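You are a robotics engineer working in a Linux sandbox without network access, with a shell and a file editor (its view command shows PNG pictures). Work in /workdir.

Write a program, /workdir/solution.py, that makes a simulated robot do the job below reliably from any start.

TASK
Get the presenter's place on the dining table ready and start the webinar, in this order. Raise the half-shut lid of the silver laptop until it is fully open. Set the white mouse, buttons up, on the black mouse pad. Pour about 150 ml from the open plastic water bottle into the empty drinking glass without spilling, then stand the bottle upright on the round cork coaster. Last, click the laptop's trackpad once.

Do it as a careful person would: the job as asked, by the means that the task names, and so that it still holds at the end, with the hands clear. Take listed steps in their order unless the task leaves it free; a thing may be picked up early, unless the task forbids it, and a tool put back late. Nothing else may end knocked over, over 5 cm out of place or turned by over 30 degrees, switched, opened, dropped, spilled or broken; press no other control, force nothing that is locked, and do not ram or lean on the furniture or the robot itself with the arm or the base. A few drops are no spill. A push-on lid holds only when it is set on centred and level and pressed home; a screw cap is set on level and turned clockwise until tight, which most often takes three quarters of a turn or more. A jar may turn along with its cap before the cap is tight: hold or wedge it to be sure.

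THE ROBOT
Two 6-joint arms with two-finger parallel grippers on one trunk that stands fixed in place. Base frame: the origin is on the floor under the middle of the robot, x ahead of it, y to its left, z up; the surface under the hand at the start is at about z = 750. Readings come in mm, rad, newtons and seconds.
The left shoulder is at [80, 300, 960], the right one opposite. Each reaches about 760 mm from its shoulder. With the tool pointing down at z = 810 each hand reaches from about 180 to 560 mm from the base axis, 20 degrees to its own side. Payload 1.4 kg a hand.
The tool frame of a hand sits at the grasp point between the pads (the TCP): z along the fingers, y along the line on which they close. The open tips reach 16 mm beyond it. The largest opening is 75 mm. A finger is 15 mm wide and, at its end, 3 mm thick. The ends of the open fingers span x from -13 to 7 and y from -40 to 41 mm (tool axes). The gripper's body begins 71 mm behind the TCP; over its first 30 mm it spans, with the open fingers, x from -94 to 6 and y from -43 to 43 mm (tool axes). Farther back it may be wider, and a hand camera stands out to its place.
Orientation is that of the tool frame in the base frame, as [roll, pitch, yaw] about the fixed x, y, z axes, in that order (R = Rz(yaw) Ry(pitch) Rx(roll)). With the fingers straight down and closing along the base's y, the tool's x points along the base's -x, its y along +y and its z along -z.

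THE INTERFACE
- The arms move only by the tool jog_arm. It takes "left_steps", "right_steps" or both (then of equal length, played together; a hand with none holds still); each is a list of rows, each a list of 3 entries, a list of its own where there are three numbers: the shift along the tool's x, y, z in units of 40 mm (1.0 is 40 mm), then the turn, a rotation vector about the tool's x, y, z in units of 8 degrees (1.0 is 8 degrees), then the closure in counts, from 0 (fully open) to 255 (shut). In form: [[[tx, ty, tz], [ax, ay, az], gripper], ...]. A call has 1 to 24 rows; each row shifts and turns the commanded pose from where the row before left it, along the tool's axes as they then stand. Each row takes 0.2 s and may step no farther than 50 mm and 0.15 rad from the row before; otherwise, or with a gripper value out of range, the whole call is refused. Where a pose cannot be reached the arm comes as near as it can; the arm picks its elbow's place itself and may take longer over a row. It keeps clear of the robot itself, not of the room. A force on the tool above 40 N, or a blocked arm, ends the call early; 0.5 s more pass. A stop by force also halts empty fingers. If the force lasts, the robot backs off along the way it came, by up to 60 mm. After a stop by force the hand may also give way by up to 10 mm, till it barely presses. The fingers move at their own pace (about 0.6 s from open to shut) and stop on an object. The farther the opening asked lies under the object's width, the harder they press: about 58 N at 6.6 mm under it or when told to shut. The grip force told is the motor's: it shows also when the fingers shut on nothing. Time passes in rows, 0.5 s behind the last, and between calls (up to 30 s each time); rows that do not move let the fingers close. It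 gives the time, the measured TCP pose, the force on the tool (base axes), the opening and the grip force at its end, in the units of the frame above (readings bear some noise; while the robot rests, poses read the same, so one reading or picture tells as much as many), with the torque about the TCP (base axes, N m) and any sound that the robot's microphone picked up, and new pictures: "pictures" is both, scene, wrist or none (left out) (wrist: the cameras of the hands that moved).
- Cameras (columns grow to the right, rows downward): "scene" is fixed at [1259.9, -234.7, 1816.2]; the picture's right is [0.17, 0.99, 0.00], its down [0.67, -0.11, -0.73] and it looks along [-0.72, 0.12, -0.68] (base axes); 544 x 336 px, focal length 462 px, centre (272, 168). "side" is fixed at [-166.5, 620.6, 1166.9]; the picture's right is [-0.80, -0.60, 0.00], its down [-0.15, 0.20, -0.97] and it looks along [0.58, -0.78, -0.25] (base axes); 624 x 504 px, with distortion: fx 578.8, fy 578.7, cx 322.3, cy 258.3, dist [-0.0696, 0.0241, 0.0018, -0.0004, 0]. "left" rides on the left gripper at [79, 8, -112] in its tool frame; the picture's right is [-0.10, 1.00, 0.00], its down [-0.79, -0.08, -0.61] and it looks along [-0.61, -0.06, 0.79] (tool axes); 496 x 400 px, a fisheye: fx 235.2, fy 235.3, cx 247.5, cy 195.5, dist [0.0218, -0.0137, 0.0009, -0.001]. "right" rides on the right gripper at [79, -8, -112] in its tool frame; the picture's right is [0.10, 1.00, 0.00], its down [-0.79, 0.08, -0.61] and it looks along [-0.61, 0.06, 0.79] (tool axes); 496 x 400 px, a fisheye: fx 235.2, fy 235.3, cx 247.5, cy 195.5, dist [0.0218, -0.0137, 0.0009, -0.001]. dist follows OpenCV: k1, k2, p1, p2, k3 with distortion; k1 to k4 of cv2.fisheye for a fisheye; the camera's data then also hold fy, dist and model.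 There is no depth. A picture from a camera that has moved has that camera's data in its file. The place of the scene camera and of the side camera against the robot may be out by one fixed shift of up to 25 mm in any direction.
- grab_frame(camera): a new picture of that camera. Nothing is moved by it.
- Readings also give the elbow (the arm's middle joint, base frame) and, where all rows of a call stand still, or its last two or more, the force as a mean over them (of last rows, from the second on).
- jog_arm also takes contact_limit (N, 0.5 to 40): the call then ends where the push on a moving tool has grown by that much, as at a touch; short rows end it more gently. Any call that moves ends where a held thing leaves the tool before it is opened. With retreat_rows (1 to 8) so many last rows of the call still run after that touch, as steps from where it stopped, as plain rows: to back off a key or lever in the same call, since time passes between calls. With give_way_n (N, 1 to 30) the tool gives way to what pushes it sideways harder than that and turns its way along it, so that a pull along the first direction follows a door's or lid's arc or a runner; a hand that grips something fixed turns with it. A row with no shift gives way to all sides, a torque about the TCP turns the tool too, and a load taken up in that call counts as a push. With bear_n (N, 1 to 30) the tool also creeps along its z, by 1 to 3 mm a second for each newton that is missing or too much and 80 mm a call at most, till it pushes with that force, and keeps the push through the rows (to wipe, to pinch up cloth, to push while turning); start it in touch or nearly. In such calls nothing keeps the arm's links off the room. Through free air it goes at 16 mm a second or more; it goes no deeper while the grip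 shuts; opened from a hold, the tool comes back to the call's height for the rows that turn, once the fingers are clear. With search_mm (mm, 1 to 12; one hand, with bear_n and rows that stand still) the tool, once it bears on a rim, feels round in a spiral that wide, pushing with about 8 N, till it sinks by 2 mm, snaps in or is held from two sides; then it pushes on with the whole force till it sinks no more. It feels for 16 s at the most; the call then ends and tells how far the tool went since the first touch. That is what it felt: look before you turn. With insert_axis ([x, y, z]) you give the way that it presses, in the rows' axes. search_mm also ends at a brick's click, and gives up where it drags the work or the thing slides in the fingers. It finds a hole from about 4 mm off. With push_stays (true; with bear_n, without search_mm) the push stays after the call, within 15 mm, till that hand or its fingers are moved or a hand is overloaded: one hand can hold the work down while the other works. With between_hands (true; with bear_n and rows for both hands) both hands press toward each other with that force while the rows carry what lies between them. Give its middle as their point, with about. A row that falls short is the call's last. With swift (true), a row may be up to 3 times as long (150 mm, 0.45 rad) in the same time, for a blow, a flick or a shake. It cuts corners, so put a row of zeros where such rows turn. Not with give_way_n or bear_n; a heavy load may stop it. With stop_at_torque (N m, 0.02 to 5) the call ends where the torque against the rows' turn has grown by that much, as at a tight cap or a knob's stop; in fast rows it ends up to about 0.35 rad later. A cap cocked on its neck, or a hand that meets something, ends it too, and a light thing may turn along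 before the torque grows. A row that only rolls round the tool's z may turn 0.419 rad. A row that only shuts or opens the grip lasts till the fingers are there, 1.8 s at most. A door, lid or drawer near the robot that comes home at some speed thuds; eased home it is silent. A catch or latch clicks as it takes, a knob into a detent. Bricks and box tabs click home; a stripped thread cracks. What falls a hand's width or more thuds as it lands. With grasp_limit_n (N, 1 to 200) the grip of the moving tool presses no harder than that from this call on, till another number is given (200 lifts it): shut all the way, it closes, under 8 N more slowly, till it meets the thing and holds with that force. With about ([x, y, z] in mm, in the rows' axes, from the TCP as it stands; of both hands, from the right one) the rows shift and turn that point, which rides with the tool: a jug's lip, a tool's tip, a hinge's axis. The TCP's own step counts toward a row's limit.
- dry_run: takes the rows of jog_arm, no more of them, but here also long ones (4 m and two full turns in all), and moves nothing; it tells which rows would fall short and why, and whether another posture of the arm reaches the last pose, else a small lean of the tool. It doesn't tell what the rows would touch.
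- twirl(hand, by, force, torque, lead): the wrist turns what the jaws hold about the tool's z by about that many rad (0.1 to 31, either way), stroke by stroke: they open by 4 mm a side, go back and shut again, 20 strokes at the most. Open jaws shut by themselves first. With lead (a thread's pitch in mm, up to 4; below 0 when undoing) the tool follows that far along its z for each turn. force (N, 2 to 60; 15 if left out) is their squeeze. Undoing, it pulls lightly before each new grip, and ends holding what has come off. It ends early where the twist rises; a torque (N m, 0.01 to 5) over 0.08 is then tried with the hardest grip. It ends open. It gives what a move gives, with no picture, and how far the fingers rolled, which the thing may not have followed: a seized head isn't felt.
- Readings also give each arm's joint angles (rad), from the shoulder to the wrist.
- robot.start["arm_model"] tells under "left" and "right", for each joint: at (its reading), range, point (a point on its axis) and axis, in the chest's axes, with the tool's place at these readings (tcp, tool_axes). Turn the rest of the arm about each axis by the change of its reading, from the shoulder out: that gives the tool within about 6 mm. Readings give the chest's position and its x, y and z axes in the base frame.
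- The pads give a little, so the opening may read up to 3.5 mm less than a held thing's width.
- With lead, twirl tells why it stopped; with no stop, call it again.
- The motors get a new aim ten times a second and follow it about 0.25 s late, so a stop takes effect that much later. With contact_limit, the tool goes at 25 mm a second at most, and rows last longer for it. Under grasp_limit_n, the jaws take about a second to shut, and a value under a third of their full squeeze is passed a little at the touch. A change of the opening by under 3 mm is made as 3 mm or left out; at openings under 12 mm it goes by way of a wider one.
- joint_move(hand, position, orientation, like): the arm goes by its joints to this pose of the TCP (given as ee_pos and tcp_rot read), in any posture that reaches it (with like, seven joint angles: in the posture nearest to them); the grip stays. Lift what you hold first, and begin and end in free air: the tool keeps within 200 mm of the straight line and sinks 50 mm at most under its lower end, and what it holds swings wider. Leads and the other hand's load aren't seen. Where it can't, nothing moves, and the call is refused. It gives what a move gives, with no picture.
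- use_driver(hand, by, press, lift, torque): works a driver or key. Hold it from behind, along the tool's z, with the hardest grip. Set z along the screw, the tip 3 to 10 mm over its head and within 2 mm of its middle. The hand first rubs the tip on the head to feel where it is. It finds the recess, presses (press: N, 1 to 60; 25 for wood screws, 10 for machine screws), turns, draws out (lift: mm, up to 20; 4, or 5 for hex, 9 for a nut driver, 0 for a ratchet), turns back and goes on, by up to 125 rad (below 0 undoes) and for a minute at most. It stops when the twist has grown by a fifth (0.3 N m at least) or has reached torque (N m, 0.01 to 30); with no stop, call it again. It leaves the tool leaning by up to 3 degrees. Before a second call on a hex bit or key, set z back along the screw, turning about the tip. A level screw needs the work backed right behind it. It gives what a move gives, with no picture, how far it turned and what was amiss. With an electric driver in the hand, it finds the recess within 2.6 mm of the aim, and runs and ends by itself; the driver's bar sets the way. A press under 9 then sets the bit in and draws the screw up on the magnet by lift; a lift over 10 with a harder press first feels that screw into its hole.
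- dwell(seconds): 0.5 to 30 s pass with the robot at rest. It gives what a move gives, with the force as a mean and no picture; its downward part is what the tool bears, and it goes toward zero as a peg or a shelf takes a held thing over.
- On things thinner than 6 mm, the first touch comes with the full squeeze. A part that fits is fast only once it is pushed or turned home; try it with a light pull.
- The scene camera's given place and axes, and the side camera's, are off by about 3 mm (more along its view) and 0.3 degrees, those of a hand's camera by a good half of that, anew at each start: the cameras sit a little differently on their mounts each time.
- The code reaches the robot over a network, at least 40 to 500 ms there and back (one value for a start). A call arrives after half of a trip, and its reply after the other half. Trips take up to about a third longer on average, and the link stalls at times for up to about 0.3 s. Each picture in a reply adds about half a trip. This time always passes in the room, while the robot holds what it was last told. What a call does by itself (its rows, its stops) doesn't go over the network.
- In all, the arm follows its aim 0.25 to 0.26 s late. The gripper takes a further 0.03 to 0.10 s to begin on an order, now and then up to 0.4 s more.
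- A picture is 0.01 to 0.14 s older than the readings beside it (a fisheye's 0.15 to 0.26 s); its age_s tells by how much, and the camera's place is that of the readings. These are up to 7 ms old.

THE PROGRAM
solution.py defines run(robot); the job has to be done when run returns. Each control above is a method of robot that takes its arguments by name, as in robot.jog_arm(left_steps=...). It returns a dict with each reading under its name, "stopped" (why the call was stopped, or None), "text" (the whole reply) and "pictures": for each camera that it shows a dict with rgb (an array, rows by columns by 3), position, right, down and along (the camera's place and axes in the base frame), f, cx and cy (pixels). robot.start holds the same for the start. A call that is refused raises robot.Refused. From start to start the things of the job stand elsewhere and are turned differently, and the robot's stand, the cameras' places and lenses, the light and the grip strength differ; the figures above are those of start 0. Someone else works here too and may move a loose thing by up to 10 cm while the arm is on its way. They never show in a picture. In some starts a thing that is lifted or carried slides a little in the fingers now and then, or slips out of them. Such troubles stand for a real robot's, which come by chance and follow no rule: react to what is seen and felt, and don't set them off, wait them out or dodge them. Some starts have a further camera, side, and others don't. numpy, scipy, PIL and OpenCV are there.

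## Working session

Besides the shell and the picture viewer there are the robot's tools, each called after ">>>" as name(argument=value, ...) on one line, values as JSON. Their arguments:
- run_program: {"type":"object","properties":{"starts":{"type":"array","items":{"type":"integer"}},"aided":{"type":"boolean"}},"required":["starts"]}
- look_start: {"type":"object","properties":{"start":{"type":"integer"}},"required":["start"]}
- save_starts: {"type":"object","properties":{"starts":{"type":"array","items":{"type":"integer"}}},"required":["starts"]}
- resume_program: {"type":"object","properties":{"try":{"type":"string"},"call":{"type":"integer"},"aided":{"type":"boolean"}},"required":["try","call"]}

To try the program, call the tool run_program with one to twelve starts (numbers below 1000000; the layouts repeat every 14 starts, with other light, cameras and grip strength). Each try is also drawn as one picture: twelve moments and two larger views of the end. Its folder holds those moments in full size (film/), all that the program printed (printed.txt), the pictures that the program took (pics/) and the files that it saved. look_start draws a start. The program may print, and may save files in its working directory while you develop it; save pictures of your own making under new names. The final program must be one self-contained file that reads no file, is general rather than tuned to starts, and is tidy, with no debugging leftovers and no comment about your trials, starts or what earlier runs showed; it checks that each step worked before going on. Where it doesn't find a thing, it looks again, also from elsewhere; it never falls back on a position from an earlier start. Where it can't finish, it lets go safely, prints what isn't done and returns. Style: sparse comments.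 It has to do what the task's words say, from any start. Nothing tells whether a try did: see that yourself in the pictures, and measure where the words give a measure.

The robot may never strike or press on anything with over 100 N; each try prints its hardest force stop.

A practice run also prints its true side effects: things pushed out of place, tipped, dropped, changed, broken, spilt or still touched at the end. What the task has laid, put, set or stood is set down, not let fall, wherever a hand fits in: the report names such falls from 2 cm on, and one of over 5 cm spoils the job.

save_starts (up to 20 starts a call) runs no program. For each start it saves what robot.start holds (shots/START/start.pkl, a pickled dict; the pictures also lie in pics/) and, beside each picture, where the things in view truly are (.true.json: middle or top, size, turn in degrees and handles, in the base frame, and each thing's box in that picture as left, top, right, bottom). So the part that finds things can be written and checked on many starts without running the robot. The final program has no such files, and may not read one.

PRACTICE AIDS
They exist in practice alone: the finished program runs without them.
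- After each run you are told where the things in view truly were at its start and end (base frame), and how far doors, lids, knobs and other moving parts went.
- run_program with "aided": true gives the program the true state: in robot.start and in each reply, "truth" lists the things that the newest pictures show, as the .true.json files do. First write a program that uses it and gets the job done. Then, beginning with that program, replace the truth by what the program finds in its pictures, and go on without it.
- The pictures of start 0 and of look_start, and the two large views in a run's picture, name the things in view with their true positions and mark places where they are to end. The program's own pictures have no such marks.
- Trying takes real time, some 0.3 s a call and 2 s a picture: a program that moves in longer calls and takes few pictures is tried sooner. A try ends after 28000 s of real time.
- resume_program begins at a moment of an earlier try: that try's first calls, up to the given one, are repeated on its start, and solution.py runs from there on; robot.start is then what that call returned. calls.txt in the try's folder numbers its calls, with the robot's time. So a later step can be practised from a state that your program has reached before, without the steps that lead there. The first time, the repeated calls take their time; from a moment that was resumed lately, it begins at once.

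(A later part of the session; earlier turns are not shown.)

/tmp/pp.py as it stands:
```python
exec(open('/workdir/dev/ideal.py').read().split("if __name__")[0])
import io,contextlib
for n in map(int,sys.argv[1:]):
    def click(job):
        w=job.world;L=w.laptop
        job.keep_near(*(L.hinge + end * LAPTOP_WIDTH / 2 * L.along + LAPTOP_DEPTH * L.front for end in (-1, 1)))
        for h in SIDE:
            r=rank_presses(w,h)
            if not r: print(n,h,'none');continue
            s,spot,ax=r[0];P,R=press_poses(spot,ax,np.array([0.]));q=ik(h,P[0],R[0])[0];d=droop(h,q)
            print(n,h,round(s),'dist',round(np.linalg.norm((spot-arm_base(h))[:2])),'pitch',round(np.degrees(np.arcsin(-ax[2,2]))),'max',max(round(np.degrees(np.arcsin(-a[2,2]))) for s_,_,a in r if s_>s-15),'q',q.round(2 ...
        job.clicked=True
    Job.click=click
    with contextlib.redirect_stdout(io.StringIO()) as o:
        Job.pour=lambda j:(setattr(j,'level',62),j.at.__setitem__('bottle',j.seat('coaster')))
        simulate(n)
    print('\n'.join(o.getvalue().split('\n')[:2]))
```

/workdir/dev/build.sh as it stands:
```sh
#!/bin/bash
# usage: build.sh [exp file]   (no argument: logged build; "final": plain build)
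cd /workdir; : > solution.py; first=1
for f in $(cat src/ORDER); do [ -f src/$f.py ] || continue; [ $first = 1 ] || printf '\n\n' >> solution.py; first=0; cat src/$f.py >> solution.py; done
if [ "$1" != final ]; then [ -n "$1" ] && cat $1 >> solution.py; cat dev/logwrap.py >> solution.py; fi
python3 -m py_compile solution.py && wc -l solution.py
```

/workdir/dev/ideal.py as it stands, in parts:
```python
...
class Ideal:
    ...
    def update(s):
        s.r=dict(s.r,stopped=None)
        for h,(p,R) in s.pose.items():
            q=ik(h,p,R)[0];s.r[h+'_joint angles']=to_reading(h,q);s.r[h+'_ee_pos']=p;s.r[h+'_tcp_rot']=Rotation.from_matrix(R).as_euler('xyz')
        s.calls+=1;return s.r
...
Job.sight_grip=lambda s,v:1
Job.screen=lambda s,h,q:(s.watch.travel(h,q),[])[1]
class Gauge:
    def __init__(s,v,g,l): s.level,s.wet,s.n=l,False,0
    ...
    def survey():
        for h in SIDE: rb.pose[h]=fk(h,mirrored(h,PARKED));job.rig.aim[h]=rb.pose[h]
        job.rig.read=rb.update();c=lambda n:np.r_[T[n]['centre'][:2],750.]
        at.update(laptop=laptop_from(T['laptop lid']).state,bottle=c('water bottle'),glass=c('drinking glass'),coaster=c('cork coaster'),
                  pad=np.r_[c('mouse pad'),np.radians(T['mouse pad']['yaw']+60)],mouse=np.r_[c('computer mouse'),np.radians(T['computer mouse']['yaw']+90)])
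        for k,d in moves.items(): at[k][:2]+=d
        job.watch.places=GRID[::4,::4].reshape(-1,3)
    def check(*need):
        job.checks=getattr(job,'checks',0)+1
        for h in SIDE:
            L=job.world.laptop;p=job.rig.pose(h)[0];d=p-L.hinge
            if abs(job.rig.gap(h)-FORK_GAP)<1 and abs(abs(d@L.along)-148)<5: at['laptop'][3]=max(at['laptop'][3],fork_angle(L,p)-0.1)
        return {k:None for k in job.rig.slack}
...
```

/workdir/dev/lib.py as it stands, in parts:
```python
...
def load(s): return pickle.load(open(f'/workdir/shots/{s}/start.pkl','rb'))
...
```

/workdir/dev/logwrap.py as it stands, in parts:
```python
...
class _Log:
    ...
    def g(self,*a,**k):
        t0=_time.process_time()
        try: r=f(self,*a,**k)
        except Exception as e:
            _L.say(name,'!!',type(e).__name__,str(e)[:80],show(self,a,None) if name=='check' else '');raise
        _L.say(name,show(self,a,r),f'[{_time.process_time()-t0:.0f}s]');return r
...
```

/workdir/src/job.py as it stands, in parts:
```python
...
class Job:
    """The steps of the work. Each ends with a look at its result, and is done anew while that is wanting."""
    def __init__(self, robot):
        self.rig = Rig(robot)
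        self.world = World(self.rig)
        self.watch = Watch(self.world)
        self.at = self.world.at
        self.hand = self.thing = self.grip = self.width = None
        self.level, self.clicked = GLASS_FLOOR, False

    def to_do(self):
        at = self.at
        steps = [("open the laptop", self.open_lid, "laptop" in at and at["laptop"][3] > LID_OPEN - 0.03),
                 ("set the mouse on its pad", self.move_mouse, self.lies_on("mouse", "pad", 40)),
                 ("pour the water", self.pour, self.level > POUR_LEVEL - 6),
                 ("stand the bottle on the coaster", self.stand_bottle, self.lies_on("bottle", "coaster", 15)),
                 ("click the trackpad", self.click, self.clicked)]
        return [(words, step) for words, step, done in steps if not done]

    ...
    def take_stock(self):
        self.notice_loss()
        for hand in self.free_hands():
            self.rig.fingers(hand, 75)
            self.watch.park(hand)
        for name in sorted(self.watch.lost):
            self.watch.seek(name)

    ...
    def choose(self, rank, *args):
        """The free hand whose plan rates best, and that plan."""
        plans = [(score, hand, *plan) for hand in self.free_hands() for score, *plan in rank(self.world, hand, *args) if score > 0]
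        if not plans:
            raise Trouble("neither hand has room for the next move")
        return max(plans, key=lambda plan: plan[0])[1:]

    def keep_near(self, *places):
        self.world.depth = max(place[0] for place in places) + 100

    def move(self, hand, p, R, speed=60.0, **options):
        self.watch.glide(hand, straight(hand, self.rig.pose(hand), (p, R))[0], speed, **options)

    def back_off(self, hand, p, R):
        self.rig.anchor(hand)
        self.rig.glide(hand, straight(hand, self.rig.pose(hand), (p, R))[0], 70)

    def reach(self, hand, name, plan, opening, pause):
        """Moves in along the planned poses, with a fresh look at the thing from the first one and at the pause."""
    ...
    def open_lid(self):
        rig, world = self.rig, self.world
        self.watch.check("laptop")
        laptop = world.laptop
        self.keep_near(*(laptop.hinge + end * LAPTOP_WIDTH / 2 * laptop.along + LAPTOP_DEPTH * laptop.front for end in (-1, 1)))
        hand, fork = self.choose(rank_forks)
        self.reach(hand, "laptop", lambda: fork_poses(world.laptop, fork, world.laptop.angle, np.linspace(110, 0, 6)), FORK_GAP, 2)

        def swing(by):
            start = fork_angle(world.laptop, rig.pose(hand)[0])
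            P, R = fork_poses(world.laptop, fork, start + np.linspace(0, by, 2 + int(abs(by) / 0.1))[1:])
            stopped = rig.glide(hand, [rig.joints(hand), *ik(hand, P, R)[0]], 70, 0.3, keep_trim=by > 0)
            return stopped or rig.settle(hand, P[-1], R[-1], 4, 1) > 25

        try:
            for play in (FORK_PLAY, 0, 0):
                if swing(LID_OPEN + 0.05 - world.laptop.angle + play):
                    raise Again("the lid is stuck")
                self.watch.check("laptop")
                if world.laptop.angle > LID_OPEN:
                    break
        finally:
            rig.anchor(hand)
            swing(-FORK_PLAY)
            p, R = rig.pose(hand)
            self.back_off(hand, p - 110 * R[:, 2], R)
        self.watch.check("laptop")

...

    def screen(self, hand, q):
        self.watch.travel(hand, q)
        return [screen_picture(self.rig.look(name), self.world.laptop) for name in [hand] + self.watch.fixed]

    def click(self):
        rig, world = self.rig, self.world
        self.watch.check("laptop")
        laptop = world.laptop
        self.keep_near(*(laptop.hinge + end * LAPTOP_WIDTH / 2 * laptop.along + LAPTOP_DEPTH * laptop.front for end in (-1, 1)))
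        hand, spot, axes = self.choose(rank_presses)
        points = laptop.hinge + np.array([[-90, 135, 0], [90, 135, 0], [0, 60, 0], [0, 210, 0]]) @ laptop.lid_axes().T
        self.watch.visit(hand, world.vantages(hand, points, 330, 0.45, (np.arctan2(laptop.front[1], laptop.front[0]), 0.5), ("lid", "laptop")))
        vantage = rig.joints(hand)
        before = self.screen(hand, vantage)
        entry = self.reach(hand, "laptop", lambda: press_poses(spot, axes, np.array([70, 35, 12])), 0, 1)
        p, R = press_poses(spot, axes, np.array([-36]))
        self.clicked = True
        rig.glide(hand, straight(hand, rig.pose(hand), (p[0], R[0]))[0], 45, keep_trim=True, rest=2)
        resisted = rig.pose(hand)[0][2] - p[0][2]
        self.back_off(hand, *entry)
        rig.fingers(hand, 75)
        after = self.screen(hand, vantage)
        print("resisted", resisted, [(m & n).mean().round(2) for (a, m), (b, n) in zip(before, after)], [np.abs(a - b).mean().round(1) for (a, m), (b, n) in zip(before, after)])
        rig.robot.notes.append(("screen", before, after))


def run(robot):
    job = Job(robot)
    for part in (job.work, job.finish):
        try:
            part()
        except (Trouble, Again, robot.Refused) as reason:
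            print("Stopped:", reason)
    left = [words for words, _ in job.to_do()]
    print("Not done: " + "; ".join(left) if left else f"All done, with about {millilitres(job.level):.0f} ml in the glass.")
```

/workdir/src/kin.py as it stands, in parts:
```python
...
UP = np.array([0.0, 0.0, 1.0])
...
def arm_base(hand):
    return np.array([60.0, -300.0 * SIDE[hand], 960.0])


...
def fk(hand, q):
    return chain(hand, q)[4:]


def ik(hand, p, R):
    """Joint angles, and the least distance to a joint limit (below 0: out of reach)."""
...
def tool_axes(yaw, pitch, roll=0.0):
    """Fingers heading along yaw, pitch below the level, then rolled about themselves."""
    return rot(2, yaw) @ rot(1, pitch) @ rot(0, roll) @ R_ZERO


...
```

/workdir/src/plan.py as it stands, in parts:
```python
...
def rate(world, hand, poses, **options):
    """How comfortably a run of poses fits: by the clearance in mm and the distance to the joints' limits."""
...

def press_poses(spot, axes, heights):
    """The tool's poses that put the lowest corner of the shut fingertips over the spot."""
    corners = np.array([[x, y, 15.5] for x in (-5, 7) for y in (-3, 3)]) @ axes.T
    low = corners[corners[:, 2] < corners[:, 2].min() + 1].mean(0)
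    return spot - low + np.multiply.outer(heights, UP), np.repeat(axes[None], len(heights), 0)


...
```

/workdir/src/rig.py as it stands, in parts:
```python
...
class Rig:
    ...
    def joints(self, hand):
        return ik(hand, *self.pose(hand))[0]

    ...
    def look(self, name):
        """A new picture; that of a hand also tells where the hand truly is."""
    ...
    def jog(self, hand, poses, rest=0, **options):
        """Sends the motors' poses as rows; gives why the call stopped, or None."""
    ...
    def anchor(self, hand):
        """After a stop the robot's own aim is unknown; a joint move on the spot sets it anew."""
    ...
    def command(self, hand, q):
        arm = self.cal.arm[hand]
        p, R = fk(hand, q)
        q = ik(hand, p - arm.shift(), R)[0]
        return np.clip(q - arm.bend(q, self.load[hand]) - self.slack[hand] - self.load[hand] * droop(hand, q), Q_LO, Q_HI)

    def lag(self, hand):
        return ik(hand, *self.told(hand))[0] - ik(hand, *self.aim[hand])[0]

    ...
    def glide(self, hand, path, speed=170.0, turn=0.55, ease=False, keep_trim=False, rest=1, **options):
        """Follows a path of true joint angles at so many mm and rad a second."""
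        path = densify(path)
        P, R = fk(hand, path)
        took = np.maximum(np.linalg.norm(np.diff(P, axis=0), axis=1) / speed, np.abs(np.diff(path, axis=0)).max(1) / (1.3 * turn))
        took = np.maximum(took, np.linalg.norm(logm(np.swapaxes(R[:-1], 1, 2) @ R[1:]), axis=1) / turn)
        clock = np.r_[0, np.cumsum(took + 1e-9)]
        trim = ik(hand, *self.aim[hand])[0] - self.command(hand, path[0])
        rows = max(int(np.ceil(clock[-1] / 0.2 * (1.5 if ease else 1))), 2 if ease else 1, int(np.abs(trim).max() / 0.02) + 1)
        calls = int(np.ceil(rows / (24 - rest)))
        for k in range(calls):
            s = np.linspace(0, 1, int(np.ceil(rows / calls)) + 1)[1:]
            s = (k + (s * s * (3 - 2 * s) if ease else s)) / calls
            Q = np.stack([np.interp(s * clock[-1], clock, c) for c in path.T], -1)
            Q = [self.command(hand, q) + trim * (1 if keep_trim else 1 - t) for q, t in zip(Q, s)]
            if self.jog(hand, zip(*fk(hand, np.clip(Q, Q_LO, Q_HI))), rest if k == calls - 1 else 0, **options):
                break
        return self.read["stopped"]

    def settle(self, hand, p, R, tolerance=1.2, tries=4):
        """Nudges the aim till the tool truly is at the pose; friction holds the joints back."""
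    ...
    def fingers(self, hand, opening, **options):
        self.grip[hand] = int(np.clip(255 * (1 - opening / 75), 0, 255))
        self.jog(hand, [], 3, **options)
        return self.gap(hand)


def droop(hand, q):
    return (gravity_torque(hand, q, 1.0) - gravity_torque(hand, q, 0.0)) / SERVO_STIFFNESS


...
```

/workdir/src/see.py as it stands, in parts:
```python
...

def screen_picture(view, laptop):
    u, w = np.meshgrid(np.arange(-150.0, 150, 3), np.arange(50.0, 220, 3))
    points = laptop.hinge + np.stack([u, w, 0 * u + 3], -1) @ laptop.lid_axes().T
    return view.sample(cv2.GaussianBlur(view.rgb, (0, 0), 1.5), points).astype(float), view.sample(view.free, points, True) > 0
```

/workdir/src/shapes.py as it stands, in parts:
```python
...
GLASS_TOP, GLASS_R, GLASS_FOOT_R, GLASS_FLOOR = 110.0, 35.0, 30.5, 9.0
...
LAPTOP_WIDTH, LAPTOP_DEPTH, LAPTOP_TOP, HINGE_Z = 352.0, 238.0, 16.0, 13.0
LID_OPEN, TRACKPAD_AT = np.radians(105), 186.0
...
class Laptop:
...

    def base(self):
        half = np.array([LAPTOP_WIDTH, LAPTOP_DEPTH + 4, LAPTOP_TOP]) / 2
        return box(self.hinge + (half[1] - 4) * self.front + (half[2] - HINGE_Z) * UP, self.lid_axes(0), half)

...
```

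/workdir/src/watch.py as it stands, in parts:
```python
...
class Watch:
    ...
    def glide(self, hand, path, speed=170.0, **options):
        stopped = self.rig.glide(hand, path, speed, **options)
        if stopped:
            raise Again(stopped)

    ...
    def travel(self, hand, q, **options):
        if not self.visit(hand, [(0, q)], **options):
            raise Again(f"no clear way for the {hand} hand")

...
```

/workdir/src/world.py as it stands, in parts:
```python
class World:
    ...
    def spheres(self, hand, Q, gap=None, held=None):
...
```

```bash
cd /workdir; python3 - <<'E'
s=open('src/plan.py').read()
a=s.index("def press_poses")
s=s[:a]+'''def press_poses(hand, spot, axes, millimetres, kilos=0.0):
    """The tool's poses on the line along which the soft arm gives way to an upward push on the shut fingertips.

    Aims beyond the spot on this line press straight down, so the tips do not skid."""
    corners = np.array([[x, y, 15.5] for x in (-5, 7) for y in (-3, 3)]) @ axes.T
    q = ik(hand, spot - corners[corners[:, 2] < corners[:, 2].min() + 1].mean(0), axes)[0]
    by_kg = droop(hand, q)
    mm_per_kg = np.linalg.norm(fk(hand, q + by_kg / 2)[0] - fk(hand, q - by_kg / 2)[0])
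    return fk(hand, q + np.outer(kilos - np.array(millimetres) / mm_per_kg, by_kg))


def rank_presses(world, hand):
    """Flat fingers rate best: they bounce least."""
    laptop, found = world.laptop, []
    for off in (0, -20, 20):
        spot = laptop.hinge + TRACKPAD_AT * laptop.front + off * laptop.along + (LAPTOP_TOP - HINGE_Z) * UP
        out = spot - arm_base(hand)
        for turn, pitch, roll in itertools.product(*map(np.radians, ([-15, 0, 15], range(33, 70, 3), [0, -30, 30, -60, 60]))):
            axes = tool_axes(np.arctan2(out[1], out[0]) + turn, pitch, roll)
            if ik(hand, spot - 15 * axes[:, 2], axes)[1] > 0.1:
                poses = press_poses(hand, spot, axes, [70, 35, 0])
                centres, radii = world.spheres(hand, ik(hand, *poses)[0][2:], 0)
                heel = (laptop.base()(centres[0]) - radii)[np.linalg.norm(centres[0] - spot, axis=1) > 45].min()
                score = rate(world, hand, poses, skip=("laptop",), gap=0, slack={"table": 10})
                found.append((score + 2 * min(heel, 10) - 30 * pitch - 0.15 * abs(off) - 6 * abs(turn) - 2 * abs(roll), spot, axes))
    return sorted(found, key=lambda f: -f[0])
'''
open('src/plan.py','w').write(s)
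s=open('src/job.py').read()
a=s.index("    def screen(self");b=s.index("def run(robot)")
s=s[:a]+'''    def click(self):
        self.watch.check("laptop")
        self.keep_near(*self.world.laptop.front_corners())
        hand, spot, axes = self.choose(rank_presses)
        entry = self.reach(hand, "laptop", lambda: press_poses(hand, spot, axes, [90, 60, 35]), 0, 1)
        self.press(hand, spot, axes)
        self.back_off(hand, *entry)

    def press(self, hand, spot, axes, until=-7):
        """Touches slowly and then bears down fast, so that the trackpad has no time to spring back."""
        rig, way = self.rig, np.arange(28, until - 1, -7)
        poses = press_poses(hand, spot, axes, np.r_[way, [until] * 3], np.r_[0 * way, 0.15, 0.45, 0.7])
        trim = rig.trim(hand, rig.joints(hand))
        rows = [fk(hand, rig.command(hand, q) + trim) for q in ik(hand, *poses)[0]]
        stopped = rig.jog(hand, rows)
        self.clicks += (rig.read.get("heard") or "").count("click")
        if not stopped:
            rig.jog(hand, rows[-2:-5:-1] + rows[1::-1])


'''+s[b:]
s=s.replace("self.level, self.clicked = GLASS_FLOOR, False","self.level, self.clicks = GLASS_FLOOR, 0").replace("self.click, self.clicked)","self.click, self.clicks > 0)")
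s=s.replace("""        laptop = world.laptop
        self.keep_near(*(laptop.hinge + end * LAPTOP_WIDTH / 2 * laptop.along + LAPTOP_DEPTH * laptop.front for end in (-1, 1)))
""","""        self.keep_near(*world.laptop.front_corners())
""")
open('src/job.py','w').write(s)
s=open('src/shapes.py').read()
s=s.replace('''    def base(self):''','''    def front_corners(self):
        return [self.hinge + end * LAPTOP_WIDTH / 2 * self.along + LAPTOP_DEPTH * self.front for end in (-1, 1)]

    def base(self):''')
open('src/shapes.py','w').write(s)
s=open('src/rig.py').read()
s=s.replace('''    def lag(self, hand):''','''    def trim(self, hand, q):
        return ik(hand, *self.aim[hand])[0] - self.command(hand, q)

    def lag(self, hand):''').replace("trim = ik(hand, *self.aim[hand])[0] - self.command(hand, path[0])","trim = self.trim(hand, path[0])")
open('src/rig.py','w').write(s)
s=open('src/see.py').read()
s=s[:s.index("\n\ndef screen_picture")]
open('src/see.py','w').write(s)
s=open('/tmp/pp.py').read()
s=s.replace("press_poses(spot,ax,np.array([0.]))","press_poses(h,spot,ax,[0.])").replace("job.clicked=True","job.clicks=1")
open('/tmp/pp.py','w').write(s)
s=open('dev/ideal.py').read()
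s=s.replace("Job.screen=lambda s,h,q:(s.watch.travel(h,q),[])[1]\n","").replace("s.r=dict(s.r,stopped=None)","s.r=dict(s.r,stopped=None,heard='click')")
open('dev/ideal.py','w').write(s)
E
export OMP_NUM_THREADS=1 OPENBLAS_NUM_THREADS=1; (python3 /tmp/pp.py 0 1 2 3 4 5 6 >/tmp/o1 & python3 /tmp/pp.py 7 8 9 10 11 12 13 >/tmp/o2; wait); cat /tmp/o1 /tmp/o2
```

```text
0 left 29 dist 608 pitch 33 max 60 q [-0.15  0.96  1.66 -0.47 -0.08 -1.  ] perkg [-53.  13. -92.]
0 right none
1 left 29 dist 544 pitch 33 max 63 q [ 0.28  0.81  2.   -0.66 -0.09 -0.99] perkg [-51.  -9. -80.]
1 right none
2 left 29 dist 543 pitch 33 max 63 q [-0.18  0.81  2.01 -0.67  0.09  0.99] perkg [-52.   4. -80.]
2 right none
3 left 29 dist 598 pitch 33 max 60 q [-0.06  0.94  1.71 -0.5  -0.08 -1.  ] perkg [-53.   8. -90.]
3 right none
4 left 29 dist 648 pitch 33 max 54 q [-0.06  1.08  1.4  -0.33 -0.07 -1.  ] perkg [ -54.    8. -100.]
4 right none
5 left 29 dist 648 pitch 33 max 54 q [-0.06  1.08  1.4  -0.33 -0.07 -1.  ] perkg [ -54.    8. -100.]
5 right none
6 left 29 dist 608 pitch 33 max 60 q [-0.15  0.96  1.66 -0.47 -0.08 -1.  ] perkg [-53.  13. -92.]
6 right none
7 left 29 dist 643 pitch 33 max 54 q [ 0.02  1.06  1.44 -0.35 -0.07 -1.  ] perkg [-55.   4. -99.]
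7 right none
8 left 29 dist 598 pitch 33 max 60 q [-0.06  0.94  1.71 -0.5  -0.08 -1.  ] perkg [-53.   8. -90.]
8 right none
9 left 29 dist 697 pitch 33 max 45 q [-0.06  1.27  0.99 -0.11 -0.06 -1.01] perkg [ -54.    8. -111.]
9 right none
10 left 29 dist 593 pitch 33 max 60 q [ 0.02  0.92  1.75 -0.52 -0.08 -1.  ] perkg [-54.   4. -89.]
10 right none
11 left 29 dist 608 pitch 33 max 60 q [-0.15  0.96  1.66 -0.47 -0.08 -1.  ] perkg [-53.  13. -92.]
11 right none
12 left 29 dist 648 pitch 33 max 54 q [-0.06  1.08  1.4  -0.33 -0.07 -1.  ] perkg [ -54.    8. -100.]
12 right none
13 left 29 dist 643 pitch 33 max 54 q [ 0.02  1.06  1.44 -0.35 -0.07 -1.  ] perkg [-55.   4. -99.]
13 right none
```

```bash
cd /workdir; cat > exp/e11.py <<'E'

def run(robot):
    job=Job(robot);job.watch.survey();job.open_lid();job.take_stock();g=job.rig;W=job.world;rng=np.random.default_rng(1)
    job.watch.check('laptop');job.keep_near(*W.laptop.front_corners())
    h,spot,best=job.choose(rank_presses);yaw=np.arctan2(*(spot-arm_base(h))[1::-1]);sign=np.sign(ik(h,spot,best)[0][5])
    for pitch,roll in ((33,60),(38,30),(42,0)):
        axes=tool_axes(yaw,np.radians(pitch),sign*np.radians(roll))
        P,R=press_poses(h,spot,axes,[90,60,35]);g.fingers(h,0)
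        if roll==60: job.watch.travel(h,ik(h,P[0],R[0])[0])
        else: job.move(h,P[0],R[0])
        job.move(h,P[2],R[2]);g.look(h);out={};zs=[]
        for i in range(48):
            until=(0,-7,-14)[i%3];dz=rng.uniform(-2,2);s=spot+rng.uniform(-1,1,3)*[8,8,0]+dz*UP
            ax=tool_axes(yaw+rng.uniform(-.1,.1),np.radians(pitch+rng.uniform(0,2)),sign*np.radians(roll))
            P,R=press_poses(h,s,ax,[50,35]);g.anchor(h)
            g.glide(h,[g.joints(h),*ik(h,P,R)[0]],80);g.settle(h,P[1],R[1],2,1)
            job.clicks=0;n=len(robot.log);job.press(h,s,ax,until);st=any(r[2]['stopped'] for r in robot.log[n:])
            o=f"{job.clicks}{'s' if st else ''}{'+' if g.read.get('heard') and not st else ''}"
            out.setdefault(until,[]).append('.' if o=='1' else f'{o}({dz:.0f})')
        print(pitch,roll,*(f"{k}: {''.join(v)}" for k,v in out.items()))
        job.back_off(h,*(x[0] for x in press_poses(h,spot,axes,[90])))
E
dev/build.sh exp/e11.py
```

```text
1776 solution.py
```

>>> run_program(starts=[1,3,9], aided=true)

```text
start 1: the program ran to its end; ended at 1083 s after 642 calls; force stops 0; side effects: none; picture: runs/019_start1/film.png
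truly, at the start (base frame, mm): laptop lid middle [626.0, 288.0, 847.0], turned to 44.8 degrees (shut 0.0, open 105.0); computer mouse middle [474.0, -14.0, 764.0], turned 156.0 degrees; mouse pad middle [370.0, 160.0, 762.0], turned 45.0 degrees; water bottle middle [735.0, 30.0, 856.0], turned 84.0 degrees; drinking glass middle [614.0, -158.0, 805.0], turned 171.0 degrees; cork coaster middle [758.0, -232.0, 753.0], turned 105.0 degrees; trackpad middle [596.0, 396.0, 765.0], slid to -0.0 (shut 0.0, open 1.0); right arrow key middle [489.0, 298.0, 764.0], slid to -0.0 (shut 0.0, open 2.0); right shift key middle [505.0, 282.0, 764.0], slid to -0.0 (shut 0.0, open 2.0); down arrow key middle [507.0, 303.0, 764.0], slid to -0.0 (shut 0.0, open 2.0); enter key middle [506.0, 262.0, 764.0], slid to -0.0 (shut 0.0, open 2.0); backslash key middle [504.0, 242.0, 764.0], slid to -0.0 (shut 0.0, open 2.0); up arrow key middle [526.0, 308.0, 764.0], slid to -0.0 (shut 0.0, open 2.0); delete key middle [514.0, 225.0, 764.0], slid to -0.0 (shut 0.0, open 2.0); right bracket key middle [523.0, 247.0, 764.0], slid to -0.0 (shut 0.0, open 2.0); quote key middle [531.0, 270.0, 764.0], slid to -0.0 (shut 0.0, open 2.0)
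truly, at the end (base frame, mm): laptop lid middle [660.0, 161.0, 863.0], turned to 115.7 degrees (shut 0.0, open 105.0); computer mouse middle [474.0, -14.0, 764.0], turned 156.0 degrees; mouse pad middle [370.0, 160.0, 762.0], turned 45.0 degrees; water bottle middle [735.0, 30.0, 856.0], turned 84.0 degrees; drinking glass middle [614.0, -158.0, 805.0], turned 171.0 degrees; cork coaster middle [758.0, -232.0, 753.0], turned 105.0 degrees; trackpad middle [597.0, 394.0, 766.0], slid to -0.0 (shut 0.0, open 1.0); space key middle [629.0, 333.0, 766.0], slid to -0.0 (shut 0.0, open 2.0); alt key middle [696.0, 352.0, 766.0], slid to -0.0 (shut 0.0, open 2.0); C key middle [666.0, 324.0, 766.0], slid to -0.0 (shut 0.0, open 2.0); V key middle [648.0, 319.0, 766.0], slid to -0.0 (shut 0.0, open 2.0); laptop middle [616.0, 327.0, 759.0], turned -165.0 degrees; X key middle [685.0, 329.0, 766.0], slid to -0.0 (shut 0.0, open 2.0); B key middle [629.0, 314.0, 766.0], slid to -0.0 (shut 0.0, open 2.0); function key middle [717.0, 358.0, 766.0], slid to -0.0 (shut 0.0, open 2.0); Z key middle [703.0, 334.0, 766.0], slid to -0.0 (shut 0.0, open 2.0)
truly, parts that move: laptop lid turns from 0 (shut) to 105 (open) degrees: 44.8 at the start, 44.8 to 115.7 on the way, 115.7 at the end; trackpad slides from 0 (shut) to 1 (open) mm: -0 at the start, -0 to 1 on the way, -0 at the end; right arrow key slides from 0 (shut) to 2 (open) mm: -0 at the start, -0 to -0 on the way, -0 at the end; right shift key slides from 0 (shut) to 2 (open) mm: -0 at the start, -0 to -0 on the way, -0 at the end; down arrow key slides from 0 (shut) to 2 (open) mm: -0 at the start, -0 to -0 on the way, -0 at the end; enter key slides from 0 (shut) to 2 (open) mm: -0 at the start, -0 to -0 on the way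, -0 at the end; backslash key slides from 0 (shut) to 2 (open) mm: -0 at the start, -0 to -0 on the way, -0 at the end; up arrow key slides from 0 (shut) to 2 (open) mm: -0 at the start, -0 to -0 on the way, -0 at the end
33 60 0: ................ -7: ................ -14: ................
38 30 0: ................ -7: ................ -14: ................
42 0 0: ................ -7: ................ -14: .....2(-0)..........

start 3: the program ran to its end; ended at 1113 s after 638 calls; force stops 2, the hardest at 40 N; side effects: none; picture: runs/019_start3/film.png
truly, at the start (base frame, mm): laptop lid middle [596.0, 111.0, 847.0], turned to 44.7 degrees (shut 0.0, open 105.0); computer mouse middle [271.0, -9.0, 764.0], turned 160.0 degrees; mouse pad middle [324.0, 202.0, 762.0], turned 0.0 degrees; water bottle middle [470.0, -98.0, 856.0], turned 155.0 degrees; drinking glass middle [464.0, -214.0, 805.0], turned -171.0 degrees; cork coaster middle [412.0, -329.0, 753.0], turned 5.0 degrees; trackpad middle [651.0, 209.0, 765.0], slid to -0.0 (shut 0.0, open 1.0); right arrow key middle [506.0, 215.0, 764.0], slid to -0.0 (shut 0.0, open 2.0); enter key middle [493.0, 178.0, 764.0], slid to -0.0 (shut 0.0, open 2.0); down arrow key middle [523.0, 205.0, 764.0], slid to -0.0 (shut 0.0, open 2.0); backslash key middle [478.0, 165.0, 764.0], slid to -0.0 (shut 0.0, open 2.0); delete key middle [473.0, 145.0, 764.0], slid to -0.0 (shut 0.0, open 2.0); right bracket key middle [495.0, 155.0, 764.0], slid to -0.0 (shut 0.0, open 2.0); up arrow key middle [539.0, 196.0, 764.0], slid to -0.0 (shut 0.0, open 2.0); quote key middle [516.0, 165.0, 764.0], slid to -0.0 (shut 0.0, open 2.0); lid middle [550.0, -400.0, 756.0], turned 0.0 degrees
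truly, at the end (base frame, mm): laptop lid middle [531.0, -2.0, 863.0], turned to 115.3 degrees (shut 0.0, open 105.0); computer mouse middle [271.0, -9.0, 764.0], turned 160.0 degrees; mouse pad middle [324.0, 202.0, 762.0], turned 0.0 degrees; water bottle middle [470.0, -98.0, 856.0], turned 155.0 degrees; drinking glass middle [464.0, -214.0, 805.0], turned -171.0 degrees; cork coaster middle [412.0, -329.0, 753.0], turned 5.0 degrees; trackpad middle [651.0, 207.0, 766.0], slid to -0.0 (shut 0.0, open 1.0); space key middle [631.0, 142.0, 766.0], slid to -0.0 (shut 0.0, open 2.0); alt key middle [691.0, 107.0, 766.0], slid to -0.0 (shut 0.0, open 2.0); laptop middle [617.0, 146.0, 759.0], turned 150.0 degrees; V key middle [634.0, 118.0, 766.0], slid to -0.0 (shut 0.0, open 2.0); C key middle [650.0, 108.0, 766.0], slid to -0.0 (shut 0.0, open 2.0); B key middle [617.0, 128.0, 766.0], slid to -0.0 (shut 0.0, open 2.0); X key middle [667.0, 99.0, 766.0], slid to -0.0 (shut 0.0, open 2.0); function key middle [710.0, 97.0, 766.0], slid to -0.0 (shut 0.0, open 2.0); N key middle [600.0, 137.0, 766.0], slid to -0.0 (shut 0.0, open 2.0)
truly, parts that move: laptop lid turns from 0 (shut) to 105 (open) degrees: 44.7 at the start, 44.7 to 115.3 on the way, 115.3 at the end; trackpad slides from 0 (shut) to 1 (open) mm: -0 at the start, -0 to 1 on the way, -0 at the end; right arrow key slides from 0 (shut) to 2 (open) mm: -0 at the start, -0 to -0 on the way, -0 at the end; enter key slides from 0 (shut) to 2 (open) mm: -0 at the start, -0 to -0 on the way, -0 at the end; down arrow key slides from 0 (shut) to 2 (open) mm: -0 at the start, -0 to -0 on the way, -0 at the end; backslash key slides from 0 (shut) to 2 (open) mm: -0 at the start, -0 to -0 on the way, -0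 at the end; delete key slides from 0 (shut) to 2 (open) mm: -0 at the start, -0 to -0 on the way, -0 at the end; right bracket key slides from 0 (shut) to 2 (open) mm: -0 at the start, -0 to -0 on the way, -0 at the end
33 60 0: ......1s(2)......... -7: ................ -14: .2(0)..............
38 30 0: ................ -7: ................ -14: ...............2(-0)
42 0 0: ................ -7: .............1s(-2).. -14: ................

start 9: the program ran to its end; ended at 1099 s after 651 calls; force stops 0; side effects: none; picture: runs/019_start9/film.png
truly, at the start (base frame, mm): laptop lid middle [696.0, 111.0, 847.0], turned to 44.8 degrees (shut 0.0, open 105.0); computer mouse middle [427.0, -6.0, 764.0], turned -104.0 degrees; mouse pad middle [424.0, 202.0, 762.0], turned 0.0 degrees; water bottle middle [599.0, -141.0, 856.0], turned -99.0 degrees; drinking glass middle [402.0, -96.0, 805.0], turned 88.0 degrees; cork coaster middle [550.0, -287.0, 753.0], turned 76.0 degrees; trackpad middle [751.0, 209.0, 765.0], slid to -0.0 (shut 0.0, open 1.0); right arrow key middle [606.0, 215.0, 764.0], slid to -0.0 (shut 0.0, open 2.0); right shift key middle [607.0, 192.0, 764.0], slid to -0.0 (shut 0.0, open 2.0); down arrow key middle [623.0, 205.0, 764.0], slid to -0.0 (shut 0.0, open 2.0); up arrow key middle [639.0, 196.0, 764.0], slid to -0.0 (shut 0.0, open 2.0); slash key middle [634.0, 177.0, 764.0], slid to -0.0 (shut 0.0, open 2.0); lid middle [650.0, -400.0, 756.0], turned 0.0 degrees; right mouse button middle [448.0, -27.0, 767.0], slid to -0.0 (shut 0.0, open 1.0); left arrow key middle [656.0, 187.0, 764.0], slid to -0.0 (shut 0.0, open 2.0); left mouse button middle [456.0, 3.0, 767.0], slid to -0.0 (shut 0.0, open 1.0)
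truly, at the end (base frame, mm): laptop lid middle [627.0, -10.0, 859.0], turned to 120.3 degrees (shut 0.0, open 105.0); computer mouse middle [427.0, -6.0, 764.0], turned -104.0 degrees; mouse pad middle [424.0, 202.0, 762.0], turned 0.0 degrees; water bottle middle [599.0, -141.0, 856.0], turned -99.0 degrees; drinking glass middle [402.0, -96.0, 805.0], turned 88.0 degrees; cork coaster middle [550.0, -287.0, 753.0], turned 76.0 degrees; trackpad middle [751.0, 206.0, 766.0], slid to -0.0 (shut 0.0, open 1.0); space key middle [730.0, 141.0, 766.0], slid to -0.0 (shut 0.0, open 2.0); laptop middle [716.0, 145.0, 759.0], turned 150.0 degrees; V key middle [733.0, 117.0, 766.0], slid to -0.0 (shut 0.0, open 2.0); B key middle [717.0, 127.0, 766.0], slid to -0.0 (shut 0.0, open 2.0); C key middle [750.0, 108.0, 766.0], slid to -0.0 (shut 0.0, open 2.0); N key middle [700.0, 136.0, 766.0], slid to -0.0 (shut 0.0, open 2.0); alt key middle [791.0, 107.0, 766.0], slid to -0.0 (shut 0.0, open 2.0); menu key middle [672.0, 174.0, 765.0], slid to -0.0 (shut 0.0, open 2.0); X key middle [767.0, 98.0, 766.0], slid to -0.0 (shut 0.0, open 2.0)
truly, parts that move: laptop lid turns from 0 (shut) to 105 (open) degrees: 44.8 at the start, 44.8 to 120.3 on the way, 120.3 at the end; trackpad slides from 0 (shut) to 1 (open) mm: -0 at the start, -0 to 1 on the way, -0 at the end; right arrow key slides from 0 (shut) to 2 (open) mm: -0 at the start, -0 to -0 on the way, -0 at the end; right shift key slides from 0 (shut) to 2 (open) mm: -0 at the start, -0 to -0 on the way, -0 at the end; down arrow key slides from 0 (shut) to 2 (open) mm: -0 at the start, -0 to -0 on the way, -0 at the end; up arrow key slides from 0 (shut) to 2 (open) mm: -0 at the start, -0 to -0 on the way,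 -0 at the end; slash key slides from 0 (shut) to 2 (open) mm: -0 at the start, -0 to -0 on the way, -0 at the end; right mouse button slides from 0 (shut) to 1 (open) mm: -0 at the start, -0 to -0 on the way, -0 at the end
33 60 0: ................ -7: ................ -14: ................
38 30 0: ................ -7: ................ -14: ................
42 0 0: .........2(0)...... -7: ...2(-1)............ -14: ...1+(-0)............
```

```bash
cd /workdir; python3 - <<'E'
import pickle,numpy as np,glob
for r in ('013_start28','013_start31','013_start38','010_start0','010_start9','019_start9'):
    L=pickle.load(open(f'runs/{r}/log.pkl','rb'));seen=[]
    for i,(n,k,x) in enumerate(L):
        T={t['name']:t for t in x.get('truth') or []}
        if 'left mouse button' in T and 'computer mouse' in T:
            m=T['computer mouse'];b=T['left mouse button'];seen.append((i,b['now'],T.get('right mouse button',{}).get('now')))
            if len(seen)==1: print(m,b,[t for t in T if 'wheel' in t])
    print(r,len(seen),[s for s in seen if s[1] or s[2]])
E
grep -h "rank_mouse_holds\|take ('.*mouse\|move_mouse" runs/013*/trace.txt; ls view | head -80; cat dev/m2.py | head -30
```

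```text
{'name': 'computer mouse', 'centre': [275.0, -55.0, 764.0], 'size': [58.0, 102.0, 27.0], 'yaw': -47.0, 'tilt': 0, 'foot_top_z': [750.0, 777.0]} {'name': 'left mouse button', 'centre': [283.0, -26.0, 767.0], 'handles': [[285.0, -29.0, 772.0]], 'moves': 'slides', 'axis': [0.0, 0.0, -1.0], 'now': -0.0, 'shut_open': [0.0, 1.0]} ['mouse wheel']
013_start28 251 []
{'name': 'computer mouse', 'centre': [271.0, -9.0, 764.0], 'size': [58.0, 102.0, 27.0], 'yaw': 160.0, 'tilt': 0, 'foot_top_z': [750.0, 777.0]} {'name': 'left mouse button', 'centre': [277.0, -38.0, 767.0], 'handles': [[274.0, -37.0, 772.0]], 'moves': 'slides', 'axis': [0.0, 0.0, -1.0], 'now': -0.0, 'shut_open': [0.0, 1.0]} ['mouse wheel']
013_start31 170 []
{'name': 'computer mouse', 'centre': [303.0, 6.0, 764.0], 'size': [58.0, 102.0, 27.0], 'yaw': 23.0, 'tilt': 0, 'foot_top_z': [750.0, 777.0]} {'name': 'left mouse button', 'centre': [279.0, 24.0, 767.0], 'handles': [[282.0, 24.0, 772.0]], 'moves': 'slides', 'axis': [0.0, 0.0, -1.0], 'now': -0.0, 'shut_open': [0.0, 1.0]} []
013_start38 97 []
{'name': 'computer mouse', 'centre': [275.0, -55.0, 764.0], 'size': [58.0, 102.0, 27.0], 'yaw': -47.0, 'tilt': 0, 'foot_top_z': [750.0, 777.0]} {'name': 'left mouse button', 'centre': [283.0, -26.0, 767.0], 'handles': [[285.0, -29.0, 772.0]], 'moves': 'slides', 'axis': [0.0, 0.0, -1.0], 'now': -0.0, 'shut_open': [0.0, 1.0]} ['mouse wheel']
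010_start0 69 []
{'name': 'computer mouse', 'centre': [427.0, -6.0, 764.0], 'size': [58.0, 102.0, 27.0], 'yaw': -104.0, 'tilt': 0, 'foot_top_z': [750.0, 777.0]} {'name': 'left mouse button', 'centre': [456.0, 3.0, 767.0], 'handles': [[454.0, 0.0, 772.0]], 'moves': 'slides', 'axis': [0.0, 0.0, -1.0], 'now': -0.0, 'shut_open': [0.0, 1.0]} []
010_start9 78 []
{'name': 'computer mouse', 'centre': [427.0, -6.0, 764.0], 'size': [58.0, 102.0, 27.0], 'yaw': -104.0, 'tilt': 0, 'foot_top_z': [750.0, 777.0]} {'name': 'left mouse button', 'centre': [456.0, 3.0, 767.0], 'handles': [[454.0, 0.0, 772.0]], 'moves': 'slides', 'axis': [0.0, 0.0, -1.0], 'now': -0.0, 'shut_open': [0.0, 1.0]} []
019_start9 38 []
71 choose rank_mouse_holds['left', [0.0, 0.0, 0.0, 0.0]] [1s]
97 take ('left', 'mouse') gap 56.6 weigh 0.24 z 780 [762.0, 791.0] [0s]
113 move_mouse END t=154.9 [14s]
76 choose rank_mouse_holds['left', [3.14, 0.0, 0.0, 0.0]] [1s]
96 take ('left', 'mouse') gap 56.6 weigh 0.33 z 781 [764.0, 793.0] [0s]
112 move_mouse END t=150.7 [7s]
75 choose rank_mouse_holds['left', [3.14, 0.16, 0.0, 0.0]] [1s]
93 move_mouse !! Again stopped in row 6 (left hand): the held thing left the tool; the commanded pose i 
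110 choose rank_mouse_holds['left', [3.14, 0.16, 0.0, 0.0]] [1s]
126 take ('left', 'mouse') gap 56.9 weigh 0.42 z 780 [764.0, 792.0] [0s]
142 move_mouse END t=211.4 [10s]
a.png
b.png
exec(open('/workdir/dev/lib.py').read())
V=load_views('004_start9');C=Calibration();C.survey(V[:15])
def tri(obs):
    A=np.zeros((3,3));b=np.zeros(3)
    for v,uv in obs:
        d=v.rays(np.array(uv)/1.3);M=np.eye(3)-np.outer(d,d);A+=M;b+=M@v.pos
    return np.linalg.solve(A,b)
p=tri([(V[14],(469,162)),(V[3],(1253-811,598))]);print(p,tri([(V[14],(468,178)),(V[3],(1253-811,612))]))
print(V[14].on_level(np.array([(137,207),(141,224)])/1.3,p[2]),V[3].on_level(np.array([(1565-811,335)])/1.3,p[2]))
print('doily',V[3].on_level(np.array([(1049-811,280),(1205-811,268),(1130-811,322)])/1.3,750))
```

```bash
cd /workdir; grep -v "update" runs/013_start38/trace.txt | cut -c1-190; python3 - <<'E'
import pickle,numpy as np
L=pickle.load(open('runs/013_start38/log.pkl','rb'))
for i in range(91,101):
    n,k,r=L[i];T={t['name']:t for t in r.get('truth') or []}
    print(i,n,r.get('time_s'),r.get('left_ee_pos'),r.get('left_finger_gap'),r.get('left_grasp_force'),r.get('heard'),r.get('stopped'),T.get('computer mouse'))
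E
grep -h "!!" runs/013_start31/trace.txt
```

```text
30 survey set() lap -3,-2 44.4/44.8; bot -4,-1; gla -2,-0; mou -2,-2; coa -3,-1; pad -1,-1 [27s]
36 check ('laptop',) lap -3,-2 44.2/44.8; bot -4,-1; gla -2,-0; mou -2,-2; coa -3,-1; pad -1,-1 [1s]
36 choose rank_forks['left', [-1.0, 0.52, -1.0]] [0s]
42 check ('laptop',) lap -2,-2 44.1/44.8; bot -4,-1; gla -2,-0; mou -2,-2; coa -3,-1; pad -1,-1 [1s]
49 check ('laptop',) lap -2,-2 44.3/44.8; bot -4,-1; gla -2,-0; mou -2,-2; coa -3,-1; pad -1,-1 [1s]
55 reach ('left', 'laptop') err [0.9 0.3 0.2] [3s]
61 check ('laptop',) lap -2,-1 106.1/107.7; bot -4,-1; gla -2,-0; mou -2,-2; coa -3,-1; pad -1,-1 [2s]
68 check ('laptop',) lap -2,-1 106.5/107.8; bot -4,-1; gla -2,-0; mou -2,-2; coa -3,-1; pad -1,-1 [1s]
68 open_lid END t=109.2 [7s]
75 check ('mouse', 'pad') lap -2,-1 106.5/107.8; bot -4,-1; gla -2,-0; mou -1,-2; coa -3,-1; pad 0,-1 [1s]
75 choose rank_mouse_holds['left', [3.14, 0.16, 0.0, 0.0]] [1s]
81 check ('mouse',) lap -2,-1 106.5/107.8; bot -4,-1; gla -2,-0; mou -1,-1; coa -3,-1; pad 0,-1 [2s]
89 check ('mouse',) lap -2,-1 106.5/107.8; bot -4,-1; gla -2,-0; mou -2,-1; coa -3,-1; pad 0,-1 [2s]
91 reach ('left', 'mouse') err [-0.7  0.4 -0.2] [4s]
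93 STOP stopped in row 6 (left hand): the held thing left the tool; the commanded pose is now the measured o
93 take !! Again stopped in row 6 (left hand): the held thing left the tool; the commanded pose i 
93 move_mouse !! Again stopped in row 6 (left hand): the held thing left the tool; the commanded pose i 
106 seek ('mouse',) lap -2,-1 106.5/107.8; bot -4,-1; gla -2,-0; coa -3,-1; pad 0,-1; mou -2,-2 [2s]
110 check ('mouse', 'pad') lap -2,-1 106.5/107.8; bot -4,-1; gla -2,-0; coa -3,-1; pad 0,-1; mou -2,-2 [1s]
110 choose rank_mouse_holds['left', [3.14, 0.16, 0.0, 0.0]] [1s]
116 check ('mouse',) lap -2,-1 106.5/107.8; bot -4,-1; gla -2,-0; coa -3,-1; pad 0,-1; mou -2,-1 [2s]
122 check ('mouse',) lap -2,-1 106.5/107.8; bot -4,-1; gla -2,-0; coa -3,-1; pad 0,-1; mou -2,-1 [2s]
124 reach ('left', 'mouse') err [-0.4 -0.5  0.1] [4s]
126 take ('left', 'mouse') gap 56.9 weigh 0.42 z 780 [764.0, 792.0] [0s]
127 carry err [-0.7 -0.7  0.7] [1s]
131 check ('pad',) lap -2,-1 106.5/107.8; bot -4,-1; gla -2,-0; coa -3,-1; pad 1,-0 [1s]
138 set_down [315.6 233.4 754.    2.4] [0s]
142 check ('mouse',) lap -2,-1 106.5/107.8; bot -4,-1; gla -2,-0; coa -3,-1; pad 1,-0; mou -1,-2 [2s]
142 move_mouse END t=211.4 [10s]
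149 check ('glass', 'bottle') lap -2,-1 106.5/107.8; bot -5,-0; gla -2,1; coa -3,-1; pad 1,-0; mou -1,-2 [1s]
149 plan_bottle ['left', [0.31, 105.0, 14.0], -0.33, 0] [2s]
155 check () lap -2,-1 106.5/107.8; bot -5,-0; gla -2,1; coa -3,-1; pad 1,-0; mou -1,-2 [2s]
160 check () lap -2,-1 106.5/107.8; bot -5,-0; gla -2,1; coa -3,-1; pad 1,-0; mou -1,-2 [1s]
165 check ('bottle',) lap -2,-1 106.5/107.8; bot -3,0; gla -2,1; coa -3,-1; pad 1,-0; mou -1,-2 [2s]
172 check ('bottle',) lap -2,-1 106.5/107.8; bot -1,1; gla -2,1; coa -3,-1; pad 1,-0; mou -1,-2 [2s]
174 reach ('left', 'bottle') err [-0.  -0.6 -0.1] [7s]
176 take ('left', 'bottle') gap 61.6 weigh 0.38 z 862 [762.0, 976.0] [0s]
177 sight_grip 21.8 [107.1  15.4] fit 0.20 tilt 2.2 load 0.38 true 1 err [-2.5  0.8 -2.6] [0s]
177 plan_pour [240.  30.] cost 1.5 eye [ -22.4 -207.6  150.8] [1s]
182 check () lap -2,-1 106.5/107.8; gla -2,1; coa -3,-1; pad 1,-0; mou -1,-2 [1s]
183 carry err [-3.3  1.2 -9.9] [2s]
188 check () lap -2,-1 106.5/107.8; gla -2,1; coa -3,-1; pad 1,-0; mou -1,-2 [1s]
193 check () lap -2,-1 106.5/107.8; gla -2,1; coa -3,-1; pad 1,-0; mou -1,-2 [3s]
198 check ('glass',) lap -2,-1 106.5/107.8; gla -2,-4; coa -3,-1; pad 1,-0; mou -1,-2 [3s]
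203 check ('glass',) lap -2,-1 106.5/107.8; gla -2,-4; coa -3,-1; pad 1,-0; mou -1,-2 [3s]
203 sight_grip 19.1 [111.2  18.7] fit 0.46 tilt 46.1 load 0.38 true 47 err [-3.5 -1.6 -0.2] [0s]
262 pour END t=341.1 [26s]
268 check ('coaster',) lap -2,-1 106.5/107.8; gla -2,-4; coa -2,-1; pad 1,-0; mou -1,-2 [2s]
269 sight_grip 18.1 [108.7   8.5] fit 0.24 tilt 1.2 load 0.38 true 1 err [-1.4 -9.4 -2.1] [0s]
270 carry err [-0.1 -4.2 17.8] [0s]
274 check () lap -2,-1 106.5/107.8; gla -2,-4; coa -2,-1; pad 1,-0; mou -1,-2 [2s]
274 sight_grip 19.5 [110.6  17.5] fit 0.53 tilt 3.9 load 0.38 true 4 err [-1.8  0.9 -3.4] [1s]
282 set_down [ 444.7 -232.   756. ] [0s]
286 check ('bottle',) lap -2,-1 106.5/107.8; gla -2,-4; coa -2,-1; pad 1,-0; mou -1,-2; bot -3,0 [2s]
286 stand_bottle END t=369.5 [7s]
293 check ('laptop',) lap -2,-1 106.6/107.8; gla -2,-4; coa -2,-1; pad 1,-0; mou -1,-2; bot -3,0 [2s]
293 choose rank_presses['left', [648.33, 254.56, 766.0]] [1s]
304 check ('laptop',) lap -2,-0 108.3/107.8; gla -2,-4; coa -2,-1; pad 1,-0; mou -1,-2; bot -3,0 [2s]
311 check ('laptop',) lap -2,-1 108.0/107.8; gla -2,-4; coa -2,-1; pad 1,-0; mou -1,-2; bot -3,0 [2s]
317 reach ('left', 'laptop') err [-0.7  0.  -0. ] [3s]
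324 click END t=425.5 [6s]
91 jog_arm 139.2 [302.8, 10.3, 770.7] 70.0 0.0 None None {'name': 'computer mouse', 'centre': [303.0, 6.0, 764.0], 'size': [58.0, 102.0, 27.0], 'yaw': 23.0, 'tilt': 0, 'foot_top_z': [750.0, 777.0]}
92 jog_arm 141.5 [302.1, 10.7, 769.4] 56.5 17.6 None None {'name': 'computer mouse', 'centre': [303.0, 6.0, 764.0], 'size': [58.0, 102.0, 27.0], 'yaw': 23.0, 'tilt': 0, 'foot_top_z': [750.0, 777.0]}
93 jog_arm 144.7 [303.9, 11.4, 793.1] 30.1 0.1 None stopped in row 6 (left hand): the held thing left the tool; the commanded pose is now the measured one {'name': 'computer mouse', 'centre': [302.0, 12.0, 764.0], 'size': [58.0, 102.0, 27.0], 'yaw': 23.0, 'tilt': 0, 'foot_top_z': [750.0, 777.0]}
94 joint_move 145.6 [303.6, 10.8, 794.5] 15.3 0.5 None None {'name': 'computer mouse', 'centre': [301.0, 11.0, 764.0], 'size': [58.0, 102.0, 27.0], 'yaw': 23.0, 'tilt': 0, 'foot_top_z': [750.0, 777.0]}
95 jog_arm 147.9 [302.8, 13.8, 875.7] 0.0 46.2 None None {'name': 'computer mouse', 'centre': [301.0, 11.0, 764.0], 'size': [58.0, 102.0, 27.0], 'yaw': 23.0, 'tilt': 0, 'foot_top_z': [750.0, 777.0]}
96 jog_arm 149.6 [303.0, 13.1, 878.3] 74.5 0.0 None None {'name': 'computer mouse', 'centre': [301.0, 11.0, 764.0], 'size': [58.0, 102.0, 27.0], 'yaw': 23.0, 'tilt': 0, 'foot_top_z': [750.0, 777.0]}
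97 jog_arm 153.6 [264.4, 317.9, 1053.9] 74.5 0.0 None None {'name': 'computer mouse', 'centre': [301.0, 11.0, 764.0], 'size': [58.0, 102.0, 27.0], 'yaw': 23.0, 'tilt': 0, 'foot_top_z': [750.0, 777.0]}
98 jog_arm 154.9 [264.4, 317.9, 1053.8] 74.5 0.2 None None {'name': 'computer mouse', 'centre': [301.0, 11.0, 764.0], 'size': [58.0, 102.0, 27.0], 'yaw': 23.0, 'tilt': 0, 'foot_top_z': [750.0, 777.0]}
99 jog_arm 157.7 [257.6, 126.0, 1024.3] 74.5 0.0 None None {'name': 'computer mouse', 'centre': [301.0, 11.0, 764.0], 'size': [58.0, 102.0, 27.0], 'yaw': 23.0, 'tilt': 0, 'foot_top_z': [750.0, 777.0]}
100 grab_frame None None None None None None {'name': 'computer mouse', 'centre': [301.0, 11.0, 764.0], 'size': [58.0, 102.0, 27.0], 'yaw': 23.0, 'tilt': 0, 'foot_top_z': [750.0, 777.0]}
130 check !! Again the glass has moved () lap -4,-1 107.9/108.8; bot -4,-1; gla 5,-8; coa -2,-0; pad -0,-2; mou -5,-2
130 reach !! Again the glass has moved 
130 pour !! Again the glass has moved 
```

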